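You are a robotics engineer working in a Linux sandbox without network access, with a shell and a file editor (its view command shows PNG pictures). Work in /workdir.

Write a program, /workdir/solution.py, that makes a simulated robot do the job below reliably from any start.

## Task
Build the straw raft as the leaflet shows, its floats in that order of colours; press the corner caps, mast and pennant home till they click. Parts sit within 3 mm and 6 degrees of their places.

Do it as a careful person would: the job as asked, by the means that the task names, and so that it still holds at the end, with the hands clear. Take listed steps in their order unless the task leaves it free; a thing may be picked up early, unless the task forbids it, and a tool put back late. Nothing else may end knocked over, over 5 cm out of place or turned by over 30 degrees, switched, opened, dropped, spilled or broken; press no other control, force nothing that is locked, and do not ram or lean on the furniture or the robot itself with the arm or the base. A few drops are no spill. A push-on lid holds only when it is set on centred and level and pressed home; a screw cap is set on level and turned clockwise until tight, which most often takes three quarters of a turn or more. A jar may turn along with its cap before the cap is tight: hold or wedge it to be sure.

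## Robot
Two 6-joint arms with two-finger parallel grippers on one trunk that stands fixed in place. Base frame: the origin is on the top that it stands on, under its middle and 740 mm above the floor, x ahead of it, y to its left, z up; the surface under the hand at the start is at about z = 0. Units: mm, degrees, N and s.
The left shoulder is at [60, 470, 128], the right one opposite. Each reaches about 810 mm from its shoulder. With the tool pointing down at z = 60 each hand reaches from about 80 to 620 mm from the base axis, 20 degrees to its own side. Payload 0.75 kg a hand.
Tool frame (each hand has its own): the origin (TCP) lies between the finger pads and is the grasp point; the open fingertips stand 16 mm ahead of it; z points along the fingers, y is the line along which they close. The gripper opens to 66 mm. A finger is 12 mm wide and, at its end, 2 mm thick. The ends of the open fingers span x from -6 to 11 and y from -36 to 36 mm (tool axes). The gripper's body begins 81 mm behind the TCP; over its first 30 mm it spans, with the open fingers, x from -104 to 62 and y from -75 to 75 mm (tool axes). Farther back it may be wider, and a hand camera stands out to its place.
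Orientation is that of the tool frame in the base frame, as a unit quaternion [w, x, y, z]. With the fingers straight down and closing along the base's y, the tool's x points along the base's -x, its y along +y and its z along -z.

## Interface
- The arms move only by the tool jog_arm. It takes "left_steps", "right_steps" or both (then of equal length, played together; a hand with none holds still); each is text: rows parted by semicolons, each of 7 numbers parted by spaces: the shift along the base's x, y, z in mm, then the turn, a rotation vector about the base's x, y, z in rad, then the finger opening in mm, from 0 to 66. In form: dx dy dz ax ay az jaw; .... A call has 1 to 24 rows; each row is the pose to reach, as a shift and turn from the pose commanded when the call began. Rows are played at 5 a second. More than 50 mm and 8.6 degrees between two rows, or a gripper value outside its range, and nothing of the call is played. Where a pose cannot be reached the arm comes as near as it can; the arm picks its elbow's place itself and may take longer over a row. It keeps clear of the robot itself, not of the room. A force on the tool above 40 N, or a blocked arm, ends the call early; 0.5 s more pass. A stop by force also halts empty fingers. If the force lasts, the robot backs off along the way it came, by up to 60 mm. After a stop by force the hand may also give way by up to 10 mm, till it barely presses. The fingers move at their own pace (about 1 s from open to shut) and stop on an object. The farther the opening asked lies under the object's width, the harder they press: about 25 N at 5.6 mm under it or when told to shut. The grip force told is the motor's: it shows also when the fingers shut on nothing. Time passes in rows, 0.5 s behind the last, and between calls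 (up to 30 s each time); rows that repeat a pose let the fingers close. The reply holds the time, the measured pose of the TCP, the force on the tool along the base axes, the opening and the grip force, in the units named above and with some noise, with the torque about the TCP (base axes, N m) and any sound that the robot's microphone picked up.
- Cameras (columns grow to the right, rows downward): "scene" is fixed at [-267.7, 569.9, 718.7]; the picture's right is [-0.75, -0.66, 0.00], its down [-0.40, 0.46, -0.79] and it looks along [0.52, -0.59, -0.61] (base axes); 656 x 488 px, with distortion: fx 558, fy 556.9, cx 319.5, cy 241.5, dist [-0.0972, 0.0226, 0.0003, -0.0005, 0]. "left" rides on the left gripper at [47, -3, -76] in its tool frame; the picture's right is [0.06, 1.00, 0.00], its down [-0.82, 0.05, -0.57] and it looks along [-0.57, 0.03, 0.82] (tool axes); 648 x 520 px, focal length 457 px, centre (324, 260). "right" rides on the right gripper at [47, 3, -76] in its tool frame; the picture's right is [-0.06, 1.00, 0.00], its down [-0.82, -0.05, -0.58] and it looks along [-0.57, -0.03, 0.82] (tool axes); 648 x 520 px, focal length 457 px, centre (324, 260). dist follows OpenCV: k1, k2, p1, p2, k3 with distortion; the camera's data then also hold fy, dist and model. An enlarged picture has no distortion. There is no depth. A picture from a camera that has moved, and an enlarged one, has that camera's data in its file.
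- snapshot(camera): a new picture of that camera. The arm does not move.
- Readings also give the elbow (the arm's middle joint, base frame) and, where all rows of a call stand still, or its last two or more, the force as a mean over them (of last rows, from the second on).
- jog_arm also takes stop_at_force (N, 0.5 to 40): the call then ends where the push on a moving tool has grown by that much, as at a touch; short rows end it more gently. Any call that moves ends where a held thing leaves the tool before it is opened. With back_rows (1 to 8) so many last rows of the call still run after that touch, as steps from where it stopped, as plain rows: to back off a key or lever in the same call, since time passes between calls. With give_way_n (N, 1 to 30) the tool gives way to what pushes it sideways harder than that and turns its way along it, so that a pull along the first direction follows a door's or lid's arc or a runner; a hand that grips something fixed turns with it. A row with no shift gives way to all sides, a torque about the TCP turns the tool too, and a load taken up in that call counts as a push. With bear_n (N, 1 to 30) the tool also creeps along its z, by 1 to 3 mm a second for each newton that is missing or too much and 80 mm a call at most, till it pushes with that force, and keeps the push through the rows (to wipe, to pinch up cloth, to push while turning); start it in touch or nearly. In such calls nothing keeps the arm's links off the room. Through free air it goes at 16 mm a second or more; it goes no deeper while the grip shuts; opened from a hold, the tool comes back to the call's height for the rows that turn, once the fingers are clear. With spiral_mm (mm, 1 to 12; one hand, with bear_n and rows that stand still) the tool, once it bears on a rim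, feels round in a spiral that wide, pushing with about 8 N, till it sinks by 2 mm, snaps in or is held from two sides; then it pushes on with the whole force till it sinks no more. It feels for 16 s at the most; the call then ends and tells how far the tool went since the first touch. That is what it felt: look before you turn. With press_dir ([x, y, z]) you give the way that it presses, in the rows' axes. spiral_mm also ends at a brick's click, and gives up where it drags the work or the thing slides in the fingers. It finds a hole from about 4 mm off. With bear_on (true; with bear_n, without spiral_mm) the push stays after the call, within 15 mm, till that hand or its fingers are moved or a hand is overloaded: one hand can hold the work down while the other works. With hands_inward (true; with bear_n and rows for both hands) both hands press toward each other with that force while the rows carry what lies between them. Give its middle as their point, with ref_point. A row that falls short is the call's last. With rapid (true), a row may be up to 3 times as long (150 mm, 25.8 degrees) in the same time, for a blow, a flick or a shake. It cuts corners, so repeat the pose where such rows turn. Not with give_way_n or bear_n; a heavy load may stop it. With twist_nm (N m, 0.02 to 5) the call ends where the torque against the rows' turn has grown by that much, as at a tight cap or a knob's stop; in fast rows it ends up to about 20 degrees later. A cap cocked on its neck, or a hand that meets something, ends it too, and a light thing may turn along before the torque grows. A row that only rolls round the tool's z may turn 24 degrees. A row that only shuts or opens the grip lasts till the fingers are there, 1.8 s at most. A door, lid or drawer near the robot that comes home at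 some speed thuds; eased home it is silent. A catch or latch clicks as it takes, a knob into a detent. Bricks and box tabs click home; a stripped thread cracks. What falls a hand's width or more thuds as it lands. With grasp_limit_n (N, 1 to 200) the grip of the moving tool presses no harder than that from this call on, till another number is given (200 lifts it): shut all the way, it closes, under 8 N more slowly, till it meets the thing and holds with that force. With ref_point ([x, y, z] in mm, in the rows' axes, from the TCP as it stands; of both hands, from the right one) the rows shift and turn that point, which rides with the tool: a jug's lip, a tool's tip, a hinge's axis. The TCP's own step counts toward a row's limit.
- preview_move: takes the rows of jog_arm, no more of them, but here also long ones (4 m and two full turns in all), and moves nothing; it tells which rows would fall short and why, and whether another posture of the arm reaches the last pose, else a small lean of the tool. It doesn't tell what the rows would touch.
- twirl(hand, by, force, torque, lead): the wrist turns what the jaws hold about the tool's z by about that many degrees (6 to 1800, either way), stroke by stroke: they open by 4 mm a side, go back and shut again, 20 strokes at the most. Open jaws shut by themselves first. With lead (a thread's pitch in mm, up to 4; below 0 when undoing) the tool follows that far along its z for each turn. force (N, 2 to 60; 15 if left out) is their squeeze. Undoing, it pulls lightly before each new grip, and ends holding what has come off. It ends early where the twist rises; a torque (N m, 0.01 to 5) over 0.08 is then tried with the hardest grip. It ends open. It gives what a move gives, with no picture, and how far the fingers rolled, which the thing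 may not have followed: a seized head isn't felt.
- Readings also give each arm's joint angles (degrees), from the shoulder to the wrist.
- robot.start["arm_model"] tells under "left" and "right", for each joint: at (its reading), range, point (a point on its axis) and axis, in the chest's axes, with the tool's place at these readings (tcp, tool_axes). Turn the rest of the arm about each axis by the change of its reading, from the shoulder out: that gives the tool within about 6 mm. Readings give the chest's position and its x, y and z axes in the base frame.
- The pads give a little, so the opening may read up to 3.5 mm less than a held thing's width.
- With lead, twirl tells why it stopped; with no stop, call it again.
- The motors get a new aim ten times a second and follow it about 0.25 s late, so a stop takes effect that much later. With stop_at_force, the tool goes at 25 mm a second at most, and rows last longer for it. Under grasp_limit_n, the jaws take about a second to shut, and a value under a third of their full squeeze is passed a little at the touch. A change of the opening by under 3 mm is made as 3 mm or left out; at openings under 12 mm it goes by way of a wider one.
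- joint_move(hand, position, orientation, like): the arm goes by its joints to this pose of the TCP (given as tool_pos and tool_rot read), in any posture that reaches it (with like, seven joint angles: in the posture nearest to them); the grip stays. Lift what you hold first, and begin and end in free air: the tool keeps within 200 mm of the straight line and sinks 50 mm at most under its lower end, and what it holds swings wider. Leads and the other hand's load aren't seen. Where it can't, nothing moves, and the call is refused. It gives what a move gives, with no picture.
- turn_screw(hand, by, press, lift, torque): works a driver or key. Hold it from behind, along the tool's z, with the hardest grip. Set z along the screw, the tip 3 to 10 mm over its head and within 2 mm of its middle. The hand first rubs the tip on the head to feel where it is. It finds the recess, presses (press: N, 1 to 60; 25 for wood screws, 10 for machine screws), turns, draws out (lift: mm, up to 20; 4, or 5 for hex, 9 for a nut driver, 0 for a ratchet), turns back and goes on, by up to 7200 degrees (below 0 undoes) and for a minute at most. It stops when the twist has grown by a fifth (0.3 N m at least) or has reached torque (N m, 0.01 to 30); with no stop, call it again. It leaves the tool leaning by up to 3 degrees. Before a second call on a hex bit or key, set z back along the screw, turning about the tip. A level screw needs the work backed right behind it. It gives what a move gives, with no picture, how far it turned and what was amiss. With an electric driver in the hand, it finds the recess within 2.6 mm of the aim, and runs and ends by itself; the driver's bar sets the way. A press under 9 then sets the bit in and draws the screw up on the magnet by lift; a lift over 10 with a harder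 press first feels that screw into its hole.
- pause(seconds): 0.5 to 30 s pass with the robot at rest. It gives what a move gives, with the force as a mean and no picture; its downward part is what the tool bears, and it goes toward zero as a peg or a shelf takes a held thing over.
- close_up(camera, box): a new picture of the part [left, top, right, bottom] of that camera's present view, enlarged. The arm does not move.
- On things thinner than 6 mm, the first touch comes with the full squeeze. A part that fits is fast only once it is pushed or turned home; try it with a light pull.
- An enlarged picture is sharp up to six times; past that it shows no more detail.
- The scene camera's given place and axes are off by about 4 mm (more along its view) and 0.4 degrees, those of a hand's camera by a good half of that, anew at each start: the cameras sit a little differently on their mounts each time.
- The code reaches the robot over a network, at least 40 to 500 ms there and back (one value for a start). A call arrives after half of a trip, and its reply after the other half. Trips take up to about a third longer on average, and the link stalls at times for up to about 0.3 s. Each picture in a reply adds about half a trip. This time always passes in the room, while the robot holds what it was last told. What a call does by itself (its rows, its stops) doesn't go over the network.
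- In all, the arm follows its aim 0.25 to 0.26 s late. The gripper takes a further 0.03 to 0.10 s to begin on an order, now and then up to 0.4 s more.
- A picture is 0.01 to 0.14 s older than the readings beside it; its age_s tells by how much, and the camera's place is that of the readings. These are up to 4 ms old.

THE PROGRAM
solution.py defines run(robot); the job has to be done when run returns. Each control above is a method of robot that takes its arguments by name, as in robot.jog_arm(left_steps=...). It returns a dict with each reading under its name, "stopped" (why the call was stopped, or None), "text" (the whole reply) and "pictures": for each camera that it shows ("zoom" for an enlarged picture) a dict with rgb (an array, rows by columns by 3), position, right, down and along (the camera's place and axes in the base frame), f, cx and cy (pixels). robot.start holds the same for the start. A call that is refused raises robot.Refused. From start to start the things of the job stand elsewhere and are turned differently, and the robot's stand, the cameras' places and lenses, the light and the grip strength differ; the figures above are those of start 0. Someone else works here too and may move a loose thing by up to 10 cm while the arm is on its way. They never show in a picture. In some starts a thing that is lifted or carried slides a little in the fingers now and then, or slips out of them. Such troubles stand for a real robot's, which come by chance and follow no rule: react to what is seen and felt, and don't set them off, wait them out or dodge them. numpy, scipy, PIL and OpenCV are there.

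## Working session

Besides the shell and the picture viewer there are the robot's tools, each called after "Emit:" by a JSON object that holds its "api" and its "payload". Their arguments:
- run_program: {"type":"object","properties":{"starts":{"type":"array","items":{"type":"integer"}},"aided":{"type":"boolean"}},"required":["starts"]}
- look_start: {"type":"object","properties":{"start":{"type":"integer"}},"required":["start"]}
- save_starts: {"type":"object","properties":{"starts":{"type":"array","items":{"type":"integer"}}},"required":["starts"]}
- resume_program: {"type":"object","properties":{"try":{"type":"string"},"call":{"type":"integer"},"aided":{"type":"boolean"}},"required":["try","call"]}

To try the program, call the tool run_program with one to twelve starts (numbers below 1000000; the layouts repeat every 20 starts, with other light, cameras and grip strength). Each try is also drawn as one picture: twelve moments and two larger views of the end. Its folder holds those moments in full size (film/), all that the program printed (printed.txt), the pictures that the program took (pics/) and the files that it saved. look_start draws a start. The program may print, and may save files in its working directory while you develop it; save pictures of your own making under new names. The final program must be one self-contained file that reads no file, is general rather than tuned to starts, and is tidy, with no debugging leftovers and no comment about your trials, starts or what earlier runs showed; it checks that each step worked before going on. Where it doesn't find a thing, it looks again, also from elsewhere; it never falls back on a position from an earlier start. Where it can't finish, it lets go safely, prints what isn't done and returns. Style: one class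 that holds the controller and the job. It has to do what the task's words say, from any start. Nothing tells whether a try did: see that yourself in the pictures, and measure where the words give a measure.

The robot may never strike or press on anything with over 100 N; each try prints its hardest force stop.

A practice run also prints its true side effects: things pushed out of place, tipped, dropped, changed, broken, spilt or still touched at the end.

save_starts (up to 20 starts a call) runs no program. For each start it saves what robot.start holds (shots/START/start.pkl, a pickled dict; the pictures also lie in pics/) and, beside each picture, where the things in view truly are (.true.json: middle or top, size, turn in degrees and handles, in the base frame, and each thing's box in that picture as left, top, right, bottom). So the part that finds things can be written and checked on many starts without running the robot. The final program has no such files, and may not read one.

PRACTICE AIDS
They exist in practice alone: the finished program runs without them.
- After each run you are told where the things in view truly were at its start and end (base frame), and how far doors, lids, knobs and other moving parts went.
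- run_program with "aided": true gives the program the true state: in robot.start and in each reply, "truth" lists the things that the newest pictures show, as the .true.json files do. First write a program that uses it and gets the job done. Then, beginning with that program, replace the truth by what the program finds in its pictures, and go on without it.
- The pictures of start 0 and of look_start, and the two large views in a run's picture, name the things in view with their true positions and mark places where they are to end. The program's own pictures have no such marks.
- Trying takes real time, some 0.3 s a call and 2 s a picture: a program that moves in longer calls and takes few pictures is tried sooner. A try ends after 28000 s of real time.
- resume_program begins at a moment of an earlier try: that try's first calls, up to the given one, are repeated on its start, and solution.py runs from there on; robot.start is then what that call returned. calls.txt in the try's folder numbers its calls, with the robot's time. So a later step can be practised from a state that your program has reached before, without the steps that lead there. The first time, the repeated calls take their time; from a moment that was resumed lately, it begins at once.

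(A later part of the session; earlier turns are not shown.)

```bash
s=open('src/a_geom.py').read()
s=s.replace('''def unit(v):''','''def steps_between(poses):
    """From each pose to the next: the shift and the rotation vector, in the axes of their parent frame."""
    turns = Rotation.from_matrix(poses[1:, :3, :3] @ np.swapaxes(poses[:-1, :3, :3], 1, 2))
    return np.c_[np.diff(poses[:, :3, 3], axis=0), turns.as_rotvec()]


def unit(v):''')
open('src/a_geom.py','w').write(s)

s=open('src/b_vision.py').read()
s=s.replace("if len(samples.place) < 12:","if len(samples.place) < kind.enough:")
a=s.index('def guesses(')
s=s[:a]+'''def guess_pose(view, kind, rest, camera, like, blob, ground, dice):
    """The pose, resting on the map of the ground, that lays the thing best on a blob of pixels; and how well."""
    probes = carry(rest, kind.probes)
    poses, size = about(2, dice.uniform(0, 360, 2000)), np.ptp(probes[:, :2], axis=0).max()
    pinned = carry(poses, probes[dice.integers(len(probes), size=(len(poses), 1))])[:, 0]
    rays = sight_lines(view, blob[dice.integers(len(blob), size=len(poses))]) @ camera[:3, :3].T
    level = np.full(len(poses), BOARD_TOP)
    for _ in range(2):
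        along = (level + pinned[:, 2] - camera[2, 3]) / np.minimum(rays[:, 2], -0.05)
        poses[:, :2, 3] = (camera[:3, 3] + rays * along[:, None] - pinned)[:, :2]
        level = ground[cells(carry(poses, probes))].max(1)
    for spread in (5.0, 2.5, 1.2, 0):
        poses[:, 2, 3] = ground[cells(carry(poses, probes))].max(1)
        seen = carry(inv(camera) @ poses, probes)
        cover = np.where(in_picture(view, seen), read(like, project(view, seen)), 0.3).mean(1)
        best = np.argsort(-cover)[:20]
        if not spread:
            return poses[best[0]] @ rest, cover[best[0]]
        nudges = about(2, dice.normal(0, spread * 115 / size, (30, 20)))
        nudges[..., :2, 3] = dice.normal(0, spread, (30, 20, 2))
        nudges[0] = np.eye(4)
        poses = (poses[best] @ nudges).reshape(-1, 4, 4)


def resting_doubt(kind, T, ground):
    """The doubt of a guessed pose: on uneven ground a thing may lie lower, and lean."""
    probes = carry(T, kind.probes)
    uneven = np.ptp(ground[cells(probes[:, None] + 3 * spokes(4))])
    axes = T[:3, np.argsort(-np.abs(T[2, :3]))[1]]
    level = pose(shift=carry(T, kind.centre)) @ about(2, heading(axes))
    length, breadth = np.ptp(carry(inv(level), probes)[:, :2], axis=0)
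    leans = np.minimum(1.5 + 35 * uneven / np.array([breadth, length]), 12)
    turn = np.clip(250 / max(length, breadth), 2, 15)
    return doubt_at(doubt_of((3.5, 3.5, 0.8 + 0.5 * uneven), (*leans, turn)), inv(level) @ T)
'''
s=s.replace('''

def tint(rgb):''','''WIDE = Record(f=457.0, centre=np.array([323.5, 259.5]), size=np.array([648, 520]))


def tint(rgb):''',1)
open('src/b_vision.py','w').write(s)

s=open('src/c_kit.py').read()
a=s.index('def kind_of('); b=s.index('def frame_kind')
s=s[:a]+'''def kind_of(parts, marked=None, unseen=(), grips=(), **traits):
    """A kind of thing: its coloured parts, of which the first few may be marked as those to find it by,
    its solids that give no edges, its grips, and the traits in which it is not as usual."""
    body = shape([s for part in [p for p, _ in parts] + list(unseen) for s in part.solids])
    mark = shape([s for part, _ in parts[:marked] for s in part.solids])
    size = np.ptp(np.vstack([s.corners for s in body.solids]), axis=0).max()
    probes, cloud = skin(mark, max(2.5, size / 60)), skin(body, max(5.0, size / 30))
    return Record(parts=parts, colour=parts[0][1], body=body, size=size, cloud=cloud,
                  probes=probes[np.random.default_rng(0).permutation(len(probes))[:120]],
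                  centre=(cloud.min(0) + cloud.max(0)) / 2, area=sum(s.hull.area for s in mark.solids) / 4,
                  grips=np.array([g for g, _ in grips]), costs=np.array([c for _, c in grips]), **{**USUAL, **traits})


'''+s[b:]
s=s.replace('''LYING = about(1, 90)
''','''LYING = about(1, 90)
PAD = np.array([PAD_MIDDLE, 0, FINGERTIP - 4])
PAD_POINTS = PAD + [(-15, 0, 0), (15, 0, 0)]
BOARD_SPOTS = np.array(list(product(range(-145, 106, 15), range(-350, 351, 15), [0])), float)

USUAL = dict(
    rests=[np.eye(4)],          # how it may lie on level ground
    lays=[0],                   # which of these it may be put down in
    twins=np.eye(4)[None],      # the turns that leave it the same
    turns=(0,),                 # the turns on the ground that leave it nearly the same
    pit=None,                   # the mouth of a hole that tells its ends apart
    mates=[(0, 0, 0)],          # the points that have to meet the seat
    width=0.0, squeeze=200,     # between the jaws, and their greatest force
    enough=14, match=0.5,       # so many edge points have to be in view, and this share of them has to fit
    shown=0.8, trust=1.0)       # the share that has to be in view to find it, and the weight of its edges
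''')
s=s.replace('''"white")], twins=HALF_TURNS)''','''"white")], enough=120, match=0.45, shown=0.6)''')
s=s.replace('''    kind = kind_of([(slab, "wood")], unseen=rails + [stand])
    kind.floor = shape([s for part in [slab] + rails for s in part.solids])
    return kind
''','''    return kind_of([(slab, "wood")], unseen=rails + [stand], enough=30, match=0.4, trust=0.1,
                   floor=shape([s for part in [slab] + rails for s in part.solids]))
''')
s=s.replace("unseen=[moved(at(1, 0, -1), sheet(225))])","unseen=[moved(at(1, 0, -1), sheet(225))], enough=20, trust=0.02)")
s=s.replace("twins=HALF_TURNS, width=12, grips=grips)","twins=HALF_TURNS, width=12, squeeze=12, grips=grips,\n                   mates=[(-91, 0, 0), (91, 0, 0)], enough=25)")
s=s.replace("twins=HALF_TURNS, width=18, grips=grips)","twins=HALF_TURNS, width=18, grips=grips,\n                   mates=[(-87, 0, 0), (87, 0, 0)], enough=30)")
s=s.replace("width=46, grips=grips)","width=46, grips=grips,\n                   mates=[(-91, 0, 0), (91, 0, 0)], enough=40)")
s=s.replace("turns=(0, 180), pit=about(0, 180), width=16, grips=grips)","turns=(0, 180), pit=about(0, 180), width=16,\n                   grips=grips, lays=[0, 2])")
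s=s.replace("width=14.4, grips=grips)","width=14.4, grips=grips, match=0.4,\n                   mates=[(-8, 0, 0), (8, 0, 0)], enough=40)")
open('src/c_kit.py','w').write(s)
E
cat > dev/t23.py <<'E'
# replay calibration pictures through the estimator
exec(open('dev/lib.py').read())
run_=sys.argv[1]; n=int(run_.split('start')[1])%20
C=pickle.load(open(f'runs/{run_}/calib.pkl','rb'))
class Fake:
    start={**C[0]['read'],'pictures':{}}
    class Refused(Exception): pass
b=RaftBuilder(Fake()); b.look_closely=lambda v,p,r:v
truth=[]
for c in('scene','left','right'): truth+=json.load(open(f'shots/{n}/pics/000_{c}.true.json'))['things']
ims=[]; last={}
_fit=fit_edges
def fit_edges(view,kind,*a,**k):
    f=_fit(view,kind,*a,**k); last.setdefault('f',[]).append((kind,f)); return f
_abs=b.absorb
def absorb(o,node,T,info):
    d=unstep(inv(b.between(o,node)[0])@T); f=last['f'][-1][1]; last['s']+=f" {getattr(node,'name','hand')[:4]}:{f.match:.2f}/{np.linalg.norm(d[:3]):.1f}"; draw(last['v'],f,last['im']); _abs(o,node,T,info)
b.absorb=absorb
seen=set(); sel=[d for h in('left','right') for d in [d for d in C if d['h']==h][:int(sys.argv[2])]]
for i,d in enumerate(sel):
    t=time.time(); b.note(d['read']); arm=b.arms[d['h']=='right']; v=b.view_of(arm,d['pic']); last.update(v=v,im=draw(v,None),s='')
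    if arm.name not in seen:
        kind=kind_of([(joined(*[moved(T,p) for p,T in b.fingers(arm,arm.width)]),'black')])
        f=fit_edges(v,kind,inv(arm.camera.pose),b.doubt_between(arm.camera,arm.tool),()); b.absorb(arm.camera,arm.tool,f.pose,f.info*.3); print('mount',unstep(inv(mount_of(arm.name))@arm.camera.pose)*[1,1,1,57,57,57])
        if b.find_frame(v):
            seen.add(arm.name); b.loosen(arm.chain,np.eye(6)*.09)
            if not b.board.known:
                b.put(b.board,b.frame.pose,doubt_of((15,15,.05),(.02,.02,3))); b.put(b.leaflet,b.frame.pose@at(160,0,-BOARD_TOP),doubt_of((12,20,1),(.1,1,2.5)))
    if arm.name in seen: b.scan(v)
    print(i,d['h'],v.wood.round(),'%.1fs'%(time.time()-t),last['s']); ims.append(last['im'][::-1,::-1])
F=inv(b.frame.pose); c0=np.array([{2:(380,100)}.get(n,(380,0))+(8.6,)])[0]
for t in b.things:
    T=F@b.where(t); c=carry(T,t.kind.centre)+c0
    m=min([x for x in truth if x['name'].split()[-1]==t.name.split()[-1]],key=lambda x:np.linalg.norm(x['centre']-c),default=None)
    print(t.name,t.known,c,'x',T[:3,0],'z',T[:3,2],m and (np.array(m['centre']),m['yaw'],m['tilt']))
for a in b.arms: print(a.offsets,unstep(inv(at(*SHOULDERS[a.name]))@a.base.pose))
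grid(ims[:20],4,sc=.75)
E
python3 dev/t23.py 005_start22 8
```

```text
mount [-1.46  1.45 -0.71 -0.07  0.18  0.09]
0 left [145. 129. 106.] 2.5s  hand:1.00/2.1 fram:0.67/1.4 fram:0.68/0.0
1 left [138. 126.  97.] 3.4s  fram:0.87/1.7 bar:1.00/0.5 penn:0.88/5.0
2 left [159. 143. 117.] 2.4s  fram:0.76/0.8 leaf:1.00/16.8 bar:1.00/0.8
3 left [143. 129. 106.] 4.2s  fram:0.67/0.4 boar:0.98/1.1 bar:0.97/0.4 cap:0.95/0.5
4 left [145. 129. 107.] 1.7s  fram:0.85/0.3 boar:1.00/1.1 bar:0.90/0.1 cap:1.00/0.1
5 left [147. 135. 108.] 1.8s  fram:0.67/0.4 bar:0.96/0.1 cap:1.00/0.3
6 left [128. 109.  86.] 3.1s  fram:0.97/0.2 boar:0.68/28.9 leaf:1.00/7.7 bar:0.94/0.0 bar:0.96/3.5 deck:0.89/18.2
7 left [141. 126. 102.] 5.1s  fram:0.98/0.2 boar:0.66/1.8 bar:1.00/0.1 bar:1.00/0.6 cap:1.00/0.1 deck:0.99/3.2 penn:0.53/6.8 cap:1.00/0.8
mount [ 1.75  0.3  -1.43 -0.05 -0.19 -0.03]
8 right [171. 163. 137.] 2.2s  hand:0.99/2.1 fram:0.74/21.9 fram:0.77/0.3 boar:0.98/0.1 bar:1.00/0.2 bar:0.95/0.0 cap:1.00/0.3 deck:1.00/0.3
9 right [165. 152. 131.] 2.2s  fram:0.87/1.7 boar:1.00/0.1 bar:0.98/0.1 bar:0.97/0.1 deck:1.00/0.2
10 right [139. 128. 109.] 3.7s  fram:0.93/0.9 boar:0.70/1.1 leaf:1.00/0.4 bar:0.98/0.2 bar:0.98/0.1 deck:0.97/0.1 cap:1.00/1.0 sail:0.75/1.0 penn:0.82/0.6
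11 right [160. 148. 128.] 2.6s  fram:0.60/1.4 bar:0.84/0.1 bar:1.00/0.1 deck:0.98/0.1
12 right [161. 150. 131.] 1.8s  fram:0.68/0.4 bar:1.00/0.1 bar:0.99/0.0 deck:1.00/0.0
13 right [154. 143. 123.] 2.2s  fram:0.63/0.1 boar:0.89/0.2 bar:1.00/0.0 bar:0.97/0.1 cap:0.91/0.1 cap:1.00/0.1 deck:1.00/0.1 penn:0.94/1.9
14 right [113. 104.  89.] 2.0s  fram:0.99/0.4 boar:0.58/0.1 bar:0.95/0.0 bar:1.00/0.1 deck:0.97/0.1 sail:0.46/0.9
15 right [152. 139. 120.] 1.7s  fram:0.65/0.4 bar:1.00/0.0 bar:1.00/0.0
frame True [380.   100.    28.15] x [ 1. -0.  0.] z [0. 0. 1.] None
board True [360.1  124.75  15.24] x [ 1. -0.  0.] z [-0.  0.  1.] None
leaflet True [621.48  81.95 134.84] x [ 1.    0.02 -0.  ] z [0. 0. 1.] None
red float False [-2.27 -0.83 -0.17] x [ 1. -0.  0.] z [-0.  0.  1.] (array([252., 350.,  23.]), -90.0, 0)
yellow float False [-2.27 -0.83 -0.17] x [ 1. -0.  0.] z [-0.  0.  1.] (array([252., 350.,  23.]), -90.0, 0)
blue float False [-2.27 -0.83 -0.17] x [ 1. -0.  0.] z [-0.  0.  1.] (array([252., 350.,  23.]), -90.0, 0)
blue float False [-2.27 -0.83 -0.17] x [ 1. -0.  0.] z [-0.  0.  1.] (array([252., 350.,  23.]), -90.0, 0)
yellow float False [-2.27 -0.83 -0.17] x [ 1. -0.  0.] z [-0.  0.  1.] (array([252., 350.,  23.]), -90.0, 0)
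red float False [-2.27 -0.83 -0.17] x [ 1. -0.  0.] z [-0.  0.  1.] (array([252., 350.,  23.]), -90.0, 0)
bar True [385.03 -54.94  26.48] x [-1. -0.  0.] z [ 0. -0.  1.] (array([385., -55.,  27.]), -90.0, 0)
bar True [ 385.06 -104.96   26.34] x [ 1.  0. -0.] z [0. 0. 1.] (array([ 385., -105.,   27.]), -90.0, 0)
cap True [195.52  44.21   8.18] x [-0.04  0.01 -1.  ] z [-0.99  0.14  0.04] (array([195.,  44.,   8.]), 83.0, 87)
cap True [ 242.23 -230.38   17.63] x [ 1.   -0.02 -0.01] z [0.01 0.   1.  ] (array([ 242., -231.,   18.]), 65.0, 0)
cap True [ 190.19 -147.91    8.51] x [0.68 0.73 0.  ] z [-0. -0.  1.] (array([ 190., -148.,    9.]), -33.0, 0)
cap False [-2.27 -0.83  8.33] x [ 1. -0.  0.] z [-0.  0.  1.] (array([195.,  44.,   8.]), 83.0, 87)
deck True [ 385.17 -167.95   27.8 ] x [ 1. -0. -0.] z [0. 0. 1.] (array([ 385., -168.,   28.]), 0.0, 0)
ring False [-2.27 -0.83 -0.17] x [ 1. -0.  0.] z [-0.  0.  1.] (array([ 372., -328.,    6.]), 179.0, 0)
mast False [-2.3  -0.83 74.83] x [ 1. -0.  0.] z [-0.  0.  1.] (array([ 340., -235.,   84.]), -90.0, 0)
sail True [ 435.17 -230.01   53.78] x [ 1. -0. -0.] z [ 0. -0.  1.] (array([ 435., -230.,   54.]), 0.0, 0)
pennant True [ 249.72 -154.8    20.4 ] x [-0.01 -1.   -0.  ] z [-0. -0.  1.] None
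[ 0.42  0.35  0.22 -0.32 -0.11  0.77] [ 0.52  1.04  1.2  -0.   -0.01  0.  ]
[-0.2  -0.11 -0.22  0.58 -2.14  1.8 ] [-4.82  2.23 -0.55  0.    0.   -0.  ]
```

```bash
cd /workdir && ls -la . src dev runs && wc -l src/*.py && cat src/0_head.py src/a_geom.py
```

```text
.:
total 44
drwxr-xr-x  8 agent agent 4096 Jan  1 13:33 .
drwxr-xr-x 22 root  root  4096 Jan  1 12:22 ..
drwxr-xr-x  2 agent agent 4096 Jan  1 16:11 dev
drwxr-xr-x  2 agent agent 4096 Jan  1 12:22 pics
drwxr-xr-x 11 agent agent 4096 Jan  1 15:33 runs
drwxr-xr-x 22 agent agent 4096 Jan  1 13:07 shots
-rw-r--r--  1 agent agent 5873 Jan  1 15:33 solution.py
drwxr-xr-x  2 agent agent 4096 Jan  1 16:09 src
drwxr-xr-x  3 agent agent 4096 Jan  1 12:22 start0

dev:
total 23500
drwxr-xr-x 2 agent agent    4096 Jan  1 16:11 .
drwxr-xr-x 8 agent agent    4096 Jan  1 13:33 ..
-rw-r--r-- 1 agent agent    1995 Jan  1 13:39 P1.json
-rw-r--r-- 1 agent agent    3170 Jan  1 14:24 P2.json
-rw-r--r-- 1 agent agent   10052 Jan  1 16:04 b_vision_old.py
-rw-r--r-- 1 agent agent    2447 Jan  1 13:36 ba.py
-rw-r--r-- 1 agent agent    2955 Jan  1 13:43 base.py
-rw-r--r-- 1 agent agent  335286 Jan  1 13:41 cams.pkl
-rw-r--r-- 1 agent agent    2672 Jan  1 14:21 cams2.pkl
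-rw-r--r-- 1 agent agent    1351 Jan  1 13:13 camvar.py
-rw-r--r-- 1 agent agent     586 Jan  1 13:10 cat.py
-rw-r--r-- 1 agent agent    1074 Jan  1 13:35 col.py
-rw-r--r-- 1 agent agent    3261 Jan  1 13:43 exp2.py
-rw-r--r-- 1 agent agent    1816 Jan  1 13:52 exp3.py
-rw-r--r-- 1 agent agent    1389 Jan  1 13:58 exp4.py
-rw-r--r-- 1 agent agent    2016 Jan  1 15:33 exp5.py
-rw-r--r-- 1 agent agent     902 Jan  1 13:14 kin.py
-rw-r--r-- 1 agent agent     700 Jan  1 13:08 lay.py
-rw-r--r-- 1 agent agent   27172 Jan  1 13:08 layouts.txt
-rw-r--r-- 1 agent agent     970 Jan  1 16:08 lib.py
-rw-r--r-- 1 agent agent 4204613 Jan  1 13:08 m0.png
-rw-r--r-- 1 agent agent 4362106 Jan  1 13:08 m1.png
-rw-r--r-- 1 agent agent 4255243 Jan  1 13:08 m2.png
-rw-r--r-- 1 agent agent 4117492 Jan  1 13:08 m3.png
-rw-r--r-- 1 agent agent    1214 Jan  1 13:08 mont.py
-rw-r--r-- 1 agent agent   24811 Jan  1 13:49 mot.pkl
-rw-r--r-- 1 agent agent 3944546 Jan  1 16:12 o.png
-rw-r--r-- 1 agent agent 2588251 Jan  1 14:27 o2.png
-rw-r--r-- 1 agent agent    2823 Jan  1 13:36 shapes0.py
-rw-r--r-- 1 agent agent    1750 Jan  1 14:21 shapes1.py
-rw-r--r-- 1 agent agent     452 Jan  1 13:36 t1.py
-rw-r--r-- 1 agent agent     750 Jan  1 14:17 t10.py
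-rw-r--r-- 1 agent agent     682 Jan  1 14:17 t11.py
-rw-r--r-- 1 agent agent     550 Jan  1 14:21 t12.py
-rw-r--r-- 1 agent agent    1351 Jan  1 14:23 t13.py
-rw-r--r-- 1 agent agent     998 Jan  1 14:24 t14.py
-rw-r--r-- 1 agent agent    3185 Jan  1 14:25 t15.py
-rw-r--r-- 1 agent agent    1035 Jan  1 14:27 t16.py
-rw-r--r-- 1 agent agent    1087 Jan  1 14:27 t17.py
-rw-r--r-- 1 agent agent     924 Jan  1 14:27 t18.py
-rw-r--r-- 1 agent agent     829 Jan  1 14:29 t19.py
-rw-r--r-- 1 agent agent     718 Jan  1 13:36 t2.py
-rw-r--r-- 1 agent agent     987 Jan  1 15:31 t20.py
-rw-r--r-- 1 agent agent    1336 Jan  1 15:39 t21.py
-rw-r--r-- 1 agent agent     943 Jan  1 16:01 t22.py
-rw-r--r-- 1 agent agent    2354 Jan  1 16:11 t23.py
-rw-r--r-- 1 agent agent     665 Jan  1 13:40 t3.py
-rw-r--r-- 1 agent agent    2415 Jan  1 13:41 t4.py
-rw-r--r-- 1 agent agent     819 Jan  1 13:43 t5.py
-rw-r--r-- 1 agent agent     376 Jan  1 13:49 t6.py
-rw-r--r-- 1 agent agent    1308 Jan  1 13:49 t7.py
-rw-r--r-- 1 agent agent     669 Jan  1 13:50 t8.py
-rw-r--r-- 1 agent agent     804 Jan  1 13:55 t9.py

runs:
total 44
drwxr-xr-x 11 agent agent 4096 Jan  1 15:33 .
drwxr-xr-x  8 agent agent 4096 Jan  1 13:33 ..
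drwxr-xr-x  3 agent agent 4096 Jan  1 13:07 002_start1
drwxr-xr-x  4 agent agent 4096 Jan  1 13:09 003_start0
drwxr-xr-x  4 agent agent 4096 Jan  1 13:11 004_start0
drwxr-xr-x  4 agent agent 4096 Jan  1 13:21 005_start22
drwxr-xr-x  4 agent agent 4096 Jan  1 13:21 005_start7
drwxr-xr-x  4 agent agent 4096 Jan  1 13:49 006_start22
drwxr-xr-x  4 agent agent 4096 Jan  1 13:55 007_start4
drwxr-xr-x  4 agent agent 4096 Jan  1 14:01 008_start4
drwxr-xr-x  4 agent agent 4096 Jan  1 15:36 009_start4

src:
total 104
drwxr-xr-x 2 agent agent  4096 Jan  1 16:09 .
drwxr-xr-x 8 agent agent  4096 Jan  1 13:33 ..
-rw-r--r-- 1 agent agent   747 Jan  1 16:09 0_head.py
-rw-r--r-- 1 agent agent 10111 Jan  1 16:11 a_geom.py
-rw-r--r-- 1 agent agent 13674 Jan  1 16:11 b_vision.py
-rw-r--r-- 1 agent agent  9266 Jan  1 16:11 c_kit.py
-rw-r--r-- 1 agent agent  5198 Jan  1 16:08 d_arm.py
-rw-r--r-- 1 agent agent 44603 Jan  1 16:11 e_job.py
   19 src/0_head.py
  244 src/a_geom.py
  256 src/b_vision.py
  163 src/c_kit.py
   99 src/d_arm.py
  816 src/e_job.py
 1597 total
"""Builds the straw raft with two arms.

The hand cameras find each part by its colour and measure it by fitting the edges of its shape. One Kalman filter
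holds the places of all things together with the errors of both arms. One hand carries a part while the other
hand's camera watches it against its seat; the part is then eased in by the readings, and checked afterwards.
Units: mm, degrees, N.
"""
from itertools import product
from types import SimpleNamespace as Record

import cv2
import numpy as np
from scipy.linalg import block_diag
from scipy.optimize import linear_sum_assignment
from scipy.spatial import ConvexHull
from scipy.spatial.distance import cdist
from scipy.spatial.transform import Rotation

UP = np.array([0.0, 0.0, 1.0])
# ---------------------------------------------------------------- rigid motions

def pose(turn=None, shift=None):
    """A 4 x 4 pose from a rotation matrix and a position."""
    out = np.eye(4)
    if turn is not None:
        out[:3, :3] = turn
    if shift is not None:
        out[:3, 3] = shift
    return out


def at(x, y, z):
    return pose(shift=(x, y, z))


def about(axis, degrees):
    """The pose (or poses) that turns about the x (0), y (1) or z (2) axis."""
    c, s = np.cos(np.radians(degrees)), np.sin(np.radians(degrees))
    i, j = (axis + 1) % 3, (axis + 2) % 3
    out = np.zeros(np.shape(c) + (4, 4)) + np.eye(4)
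    out[..., i, i], out[..., i, j], out[..., j, i], out[..., j, j] = c, -s, s, c
    return out


def inv(T):
    return pose(T[:3, :3].T, -T[:3, :3].T @ T[:3, 3])


def carry(T, points):
    """Points moved by a pose, or by each of many poses."""
    shift = T[:3, 3] if T.ndim == 2 else T[..., None, :3, 3]
    return np.asarray(points, float) @ np.swapaxes(T[..., :3, :3], -1, -2) + shift


def step(v):
    """The pose of a shift (mm) and a rotation vector (rad)."""
    return pose(cv2.Rodrigues(np.asarray(v[3:], float))[0], v[:3])


def unstep(T):
    return np.r_[T[:3, 3], Rotation.from_matrix(T[:3, :3]).as_rotvec()]


def steps_between(poses):
    """From each pose to the next: the shift and the rotation vector, in the axes of their parent frame."""
    turns = Rotation.from_matrix(poses[1:, :3, :3] @ np.swapaxes(poses[:-1, :3, :3], 1, 2))
    return np.c_[np.diff(poses[:, :3, 3], axis=0), turns.as_rotvec()]


def unit(v):
    v = np.asarray(v, float)
    return v / (np.linalg.norm(v, axis=-1, keepdims=True) + 1e-12)


def angle(a, b):
    return np.degrees(np.arccos(np.clip(unit(a) @ unit(b), -1, 1)))


def heading(v):
    return np.degrees(np.arctan2(v[1], v[0]))


def doubt_of(shift, degrees):
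    """A pose's covariance from its likely errors along and about its own axes."""
    return np.diag(np.r_[np.broadcast_to(shift, 3), np.radians(np.broadcast_to(degrees, 3))] ** 2)


def adjoint(T):
    """Turns a small step of the frame T into the same step of T's parent frame."""
    turn, out = T[:3, :3], np.zeros((6, 6))
    out[:3, :3] = out[3:, 3:] = turn
    out[:3, 3:] = np.cross(T[:3, 3], turn.T).T
    return out


def doubt_at(doubt, T):
    """The covariance that a frame's doubt brings to the frame T fixed in it."""
    shift = adjoint(inv(T))
    return shift @ doubt @ shift.T


# ---------------------------------------------------------------- shapes
# A shape has convex solids (to hide and to collide), points on its sharp edges
# (place, tangent, normals of the two faces) and rings of its round surfaces
# (centre, axis, radius, slope), which give the outline for each view.

def shape(solids=(), edges=None, rings=None):
    return Record(solids=list(solids),
                  centres=np.array([s.centre for s in solids]).reshape(-1, 3),
                  radii=np.array([s.radius for s in solids]),
                  edges=np.zeros((0, 4, 3)) if edges is None else edges,
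                  rings=np.zeros((0, 8)) if rings is None else rings)


def solid(corners):
    corners = np.asarray(corners, float)
    hull = ConvexHull(corners)
    planes = hull.equations[np.unique(hull.equations.round(4), axis=0, return_index=True)[1]]
    centre = (corners.min(0) + corners.max(0)) / 2
    return Record(corners=corners, planes=planes, hull=hull, centre=centre,
                  radius=np.linalg.norm(corners - centre, axis=1).max())


def block(corners, spacing=3.0):
    """A convex body with flat faces."""
    body = solid(corners)
    hull, found = body.hull, {}
    for face, others in enumerate(hull.neighbors):
        for k, other in enumerate(others):
            a, b = hull.equations[face, :3], hull.equations[other, :3]
            if a @ b < 0.95:
                found[tuple(sorted(np.delete(hull.simplices[face], k)))] = a, b
    edges = []
    for (i, j), (a, b) in sorted(found.items()):
        start, run = body.corners[i], body.corners[j] - body.corners[i]
        count = int(np.linalg.norm(run) / spacing + 0.37)
        edges += [(start + run * (n + 0.5) / count, unit(run), a, b) for n in range(count)]
    return shape([body], np.array(edges).reshape(-1, 4, 3))


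def box(x, y, z, spacing=3.0):
    return block(list(product(x, y, z)), spacing)


def spokes(count):
    turn = (np.arange(count) + 0.5) * 2 * np.pi / count
    return np.c_[np.cos(turn), np.sin(turn), np.zeros(count)]


def rim(radius, z, first, second, spacing=1.5):
    """A circular edge; the normals of its faces are given as (outward, upward)."""
    out = spokes(int(np.clip(2 * np.pi * radius / spacing + 0.37, 12, 48)))
    faces = [unit(out * n[0] + UP * n[1]) for n in (first, second)]
    return shape(edges=np.stack([out * radius + UP * z, np.cross(UP, out), *faces], axis=1))


def turned(profile, spacing=1.5):
    """A convex body turned about z, from (radius, z) pairs that run upward."""
    profile = np.array(profile, float)
    runs = np.diff(profile, axis=0)
    normals = [(0, -1), *unit(np.c_[runs[:, 1], -runs[:, 0]]), (0, 1)]
    rims = [rim(*profile[i], normals[i], normals[i + 1], min(spacing, 1.5)) for i in range(len(profile))]
    rings = []
    for start, run in zip(profile, runs):
        count = int(run[1] / spacing + 0.37)
        for n in range(count):
            radius, z = start + run * (n + 0.5) / count
            rings.append((0, 0, z, 0, 0, 1, radius, -run[0] / run[1]))
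    body = solid(np.vstack([spokes(12) * radius + UP * z for radius, z in profile]))
    return shape([body], np.vstack([r.edges for r in rims]), np.array(rings).reshape(-1, 8))


def bore(radius, z, facing=1):
    """The mouth of a round hole in a level face."""
    return rim(radius, z, (0, facing), (-1, 0), 1.2)


def torus(major, minor):
    out = spokes(48)
    rings = np.c_[out * major, np.cross(UP, out), np.full(48, minor), np.zeros(48)]
    section = spokes(8)[:, [0, 2, 1]] * minor * 0.97 + (major, 0, 0)
    solids = [solid(np.vstack([carry(about(2, a + b), section) for b in (0, 30)])) for a in range(0, 360, 30)]
    return shape(solids, rings=rings)


def moved(T, part):
    edges = part.edges @ T[:3, :3].T
    edges[:, 0] += T[:3, 3]
    rings = np.c_[carry(T, part.rings[:, :3]), part.rings[:, 3:6] @ T[:3, :3].T, part.rings[:, 6:]]
    return shape([solid(carry(T, s.corners)) for s in part.solids], edges, rings)


def depth_in(solids, points):
    """How deep each point lies in the solids; below 0, about how far outside."""
    depth = np.full(len(points), -np.inf)
    for s in solids:
        depth = np.maximum(depth, -(points @ s.planes[:, :3].T + s.planes[:, 3]).max(1))
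    return depth


def joined(*parts):
    """One shape from several, without the edges that another part covers or continues."""
    edges = []
    for part in parts:
        others = [s for other in parts if other is not part for s in other.solids]
        place, _, a, b = part.edges.transpose(1, 0, 2)
        probes = (a - 0.5 * b, b - 0.5 * a, a + b)
        free = np.all([depth_in(others, place + 0.2 * p) < 0 for p in probes], axis=0)
        is_bore = depth_in(others, place + 0.2 * a) < 0 if not part.solids else False
        edges.append(part.edges[free | is_bore])
    return shape([s for part in parts for s in part.solids], np.vstack(edges),
                 np.vstack([part.rings for part in parts]))


def skin(part, spacing):
    """Points on the shape's surface, about that far apart."""
    points = []
    for s in part.solids:
        for a, b, c in s.corners[s.hull.simplices]:
            count = int(np.linalg.norm([b - a, c - a, c - b], axis=1).max() / spacing * 2) + 1
            i, j = np.nonzero(np.add.outer(*[np.arange(count + 1)] * 2) <= count)
            points.append(a + np.outer(i, b - a) / count + np.outer(j, c - a) / count)
    points = np.vstack([s.corners for s in part.solids] + points)
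    points = points[depth_in(part.solids, points) < 0.1]
    return points[np.unique(np.rint(points / spacing), axis=0, return_index=True)[1]]


def blocked(part, eye, points, far=1.0):
    """Which sight lines from the eye meet the shape before far times the way to their point."""
    rays, middles = points - eye, part.centres - eye
    passing = (middles ** 2).sum(1) - part.radii ** 2 < np.maximum(unit(rays) @ middles.T, 0) ** 2
    hit = np.zeros(len(points), bool)
    for number in np.flatnonzero(passing.any(0)):
        planes, near = part.solids[number].planes, passing[:, number] & ~hit
        rate = rays[near] @ planes[:, :3].T
        cross = -(planes[:, :3] @ eye + planes[:, 3]) / np.where(rate == 0, 1e-12, rate)
        hit[near] = np.where(rate < 0, cross, 0).max(1) < np.where(rate >= 0, cross, far).min(1)
    return hit


def contours(part, eye):
    """Points of the shape's edges as seen from the eye: place, tangent, the way out of the body,
    the way off its surface, and whether both faces are seen."""
    place, tangent, a, b = part.edges.transpose(1, 0, 2)
    sight = unit(eye - place)
    face_a, face_b = (a * sight).sum(1), (b * sight).sum(1)
    seen = np.maximum(face_a, face_b) > 0.08
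    crease = np.minimum(face_a, face_b) > 0.08
    off = unit(a + b + 0.2 * sight)
    centre, axis, radius, slope = part.rings[:, :3], part.rings[:, 3:6], part.rings[:, 6], part.rings[:, 7]
    height = ((eye - centre) * axis).sum(1)
    level = eye - centre - height[:, None] * axis
    cos = (radius - slope * height) / (np.linalg.norm(level, axis=1) + 1e-9)
    sin = np.sqrt(np.clip(1 - cos ** 2, 0, 1))
    groups = [(place, tangent, a + b, off, crease, seen)]
    for side in (1, -1):
        out = unit(level) * cos[:, None] + np.cross(axis, unit(level)) * (side * sin)[:, None]
        normal = unit(out + axis * slope[:, None])
        point = centre + out * radius[:, None]
        groups.append((point, unit(np.cross(normal, eye - point)), normal, normal,
                       np.zeros(len(cos), bool), np.abs(cos) < 0.9))
    *columns, keep = (np.concatenate(column) for column in zip(*groups))
    return [column[keep] for column in columns]
```

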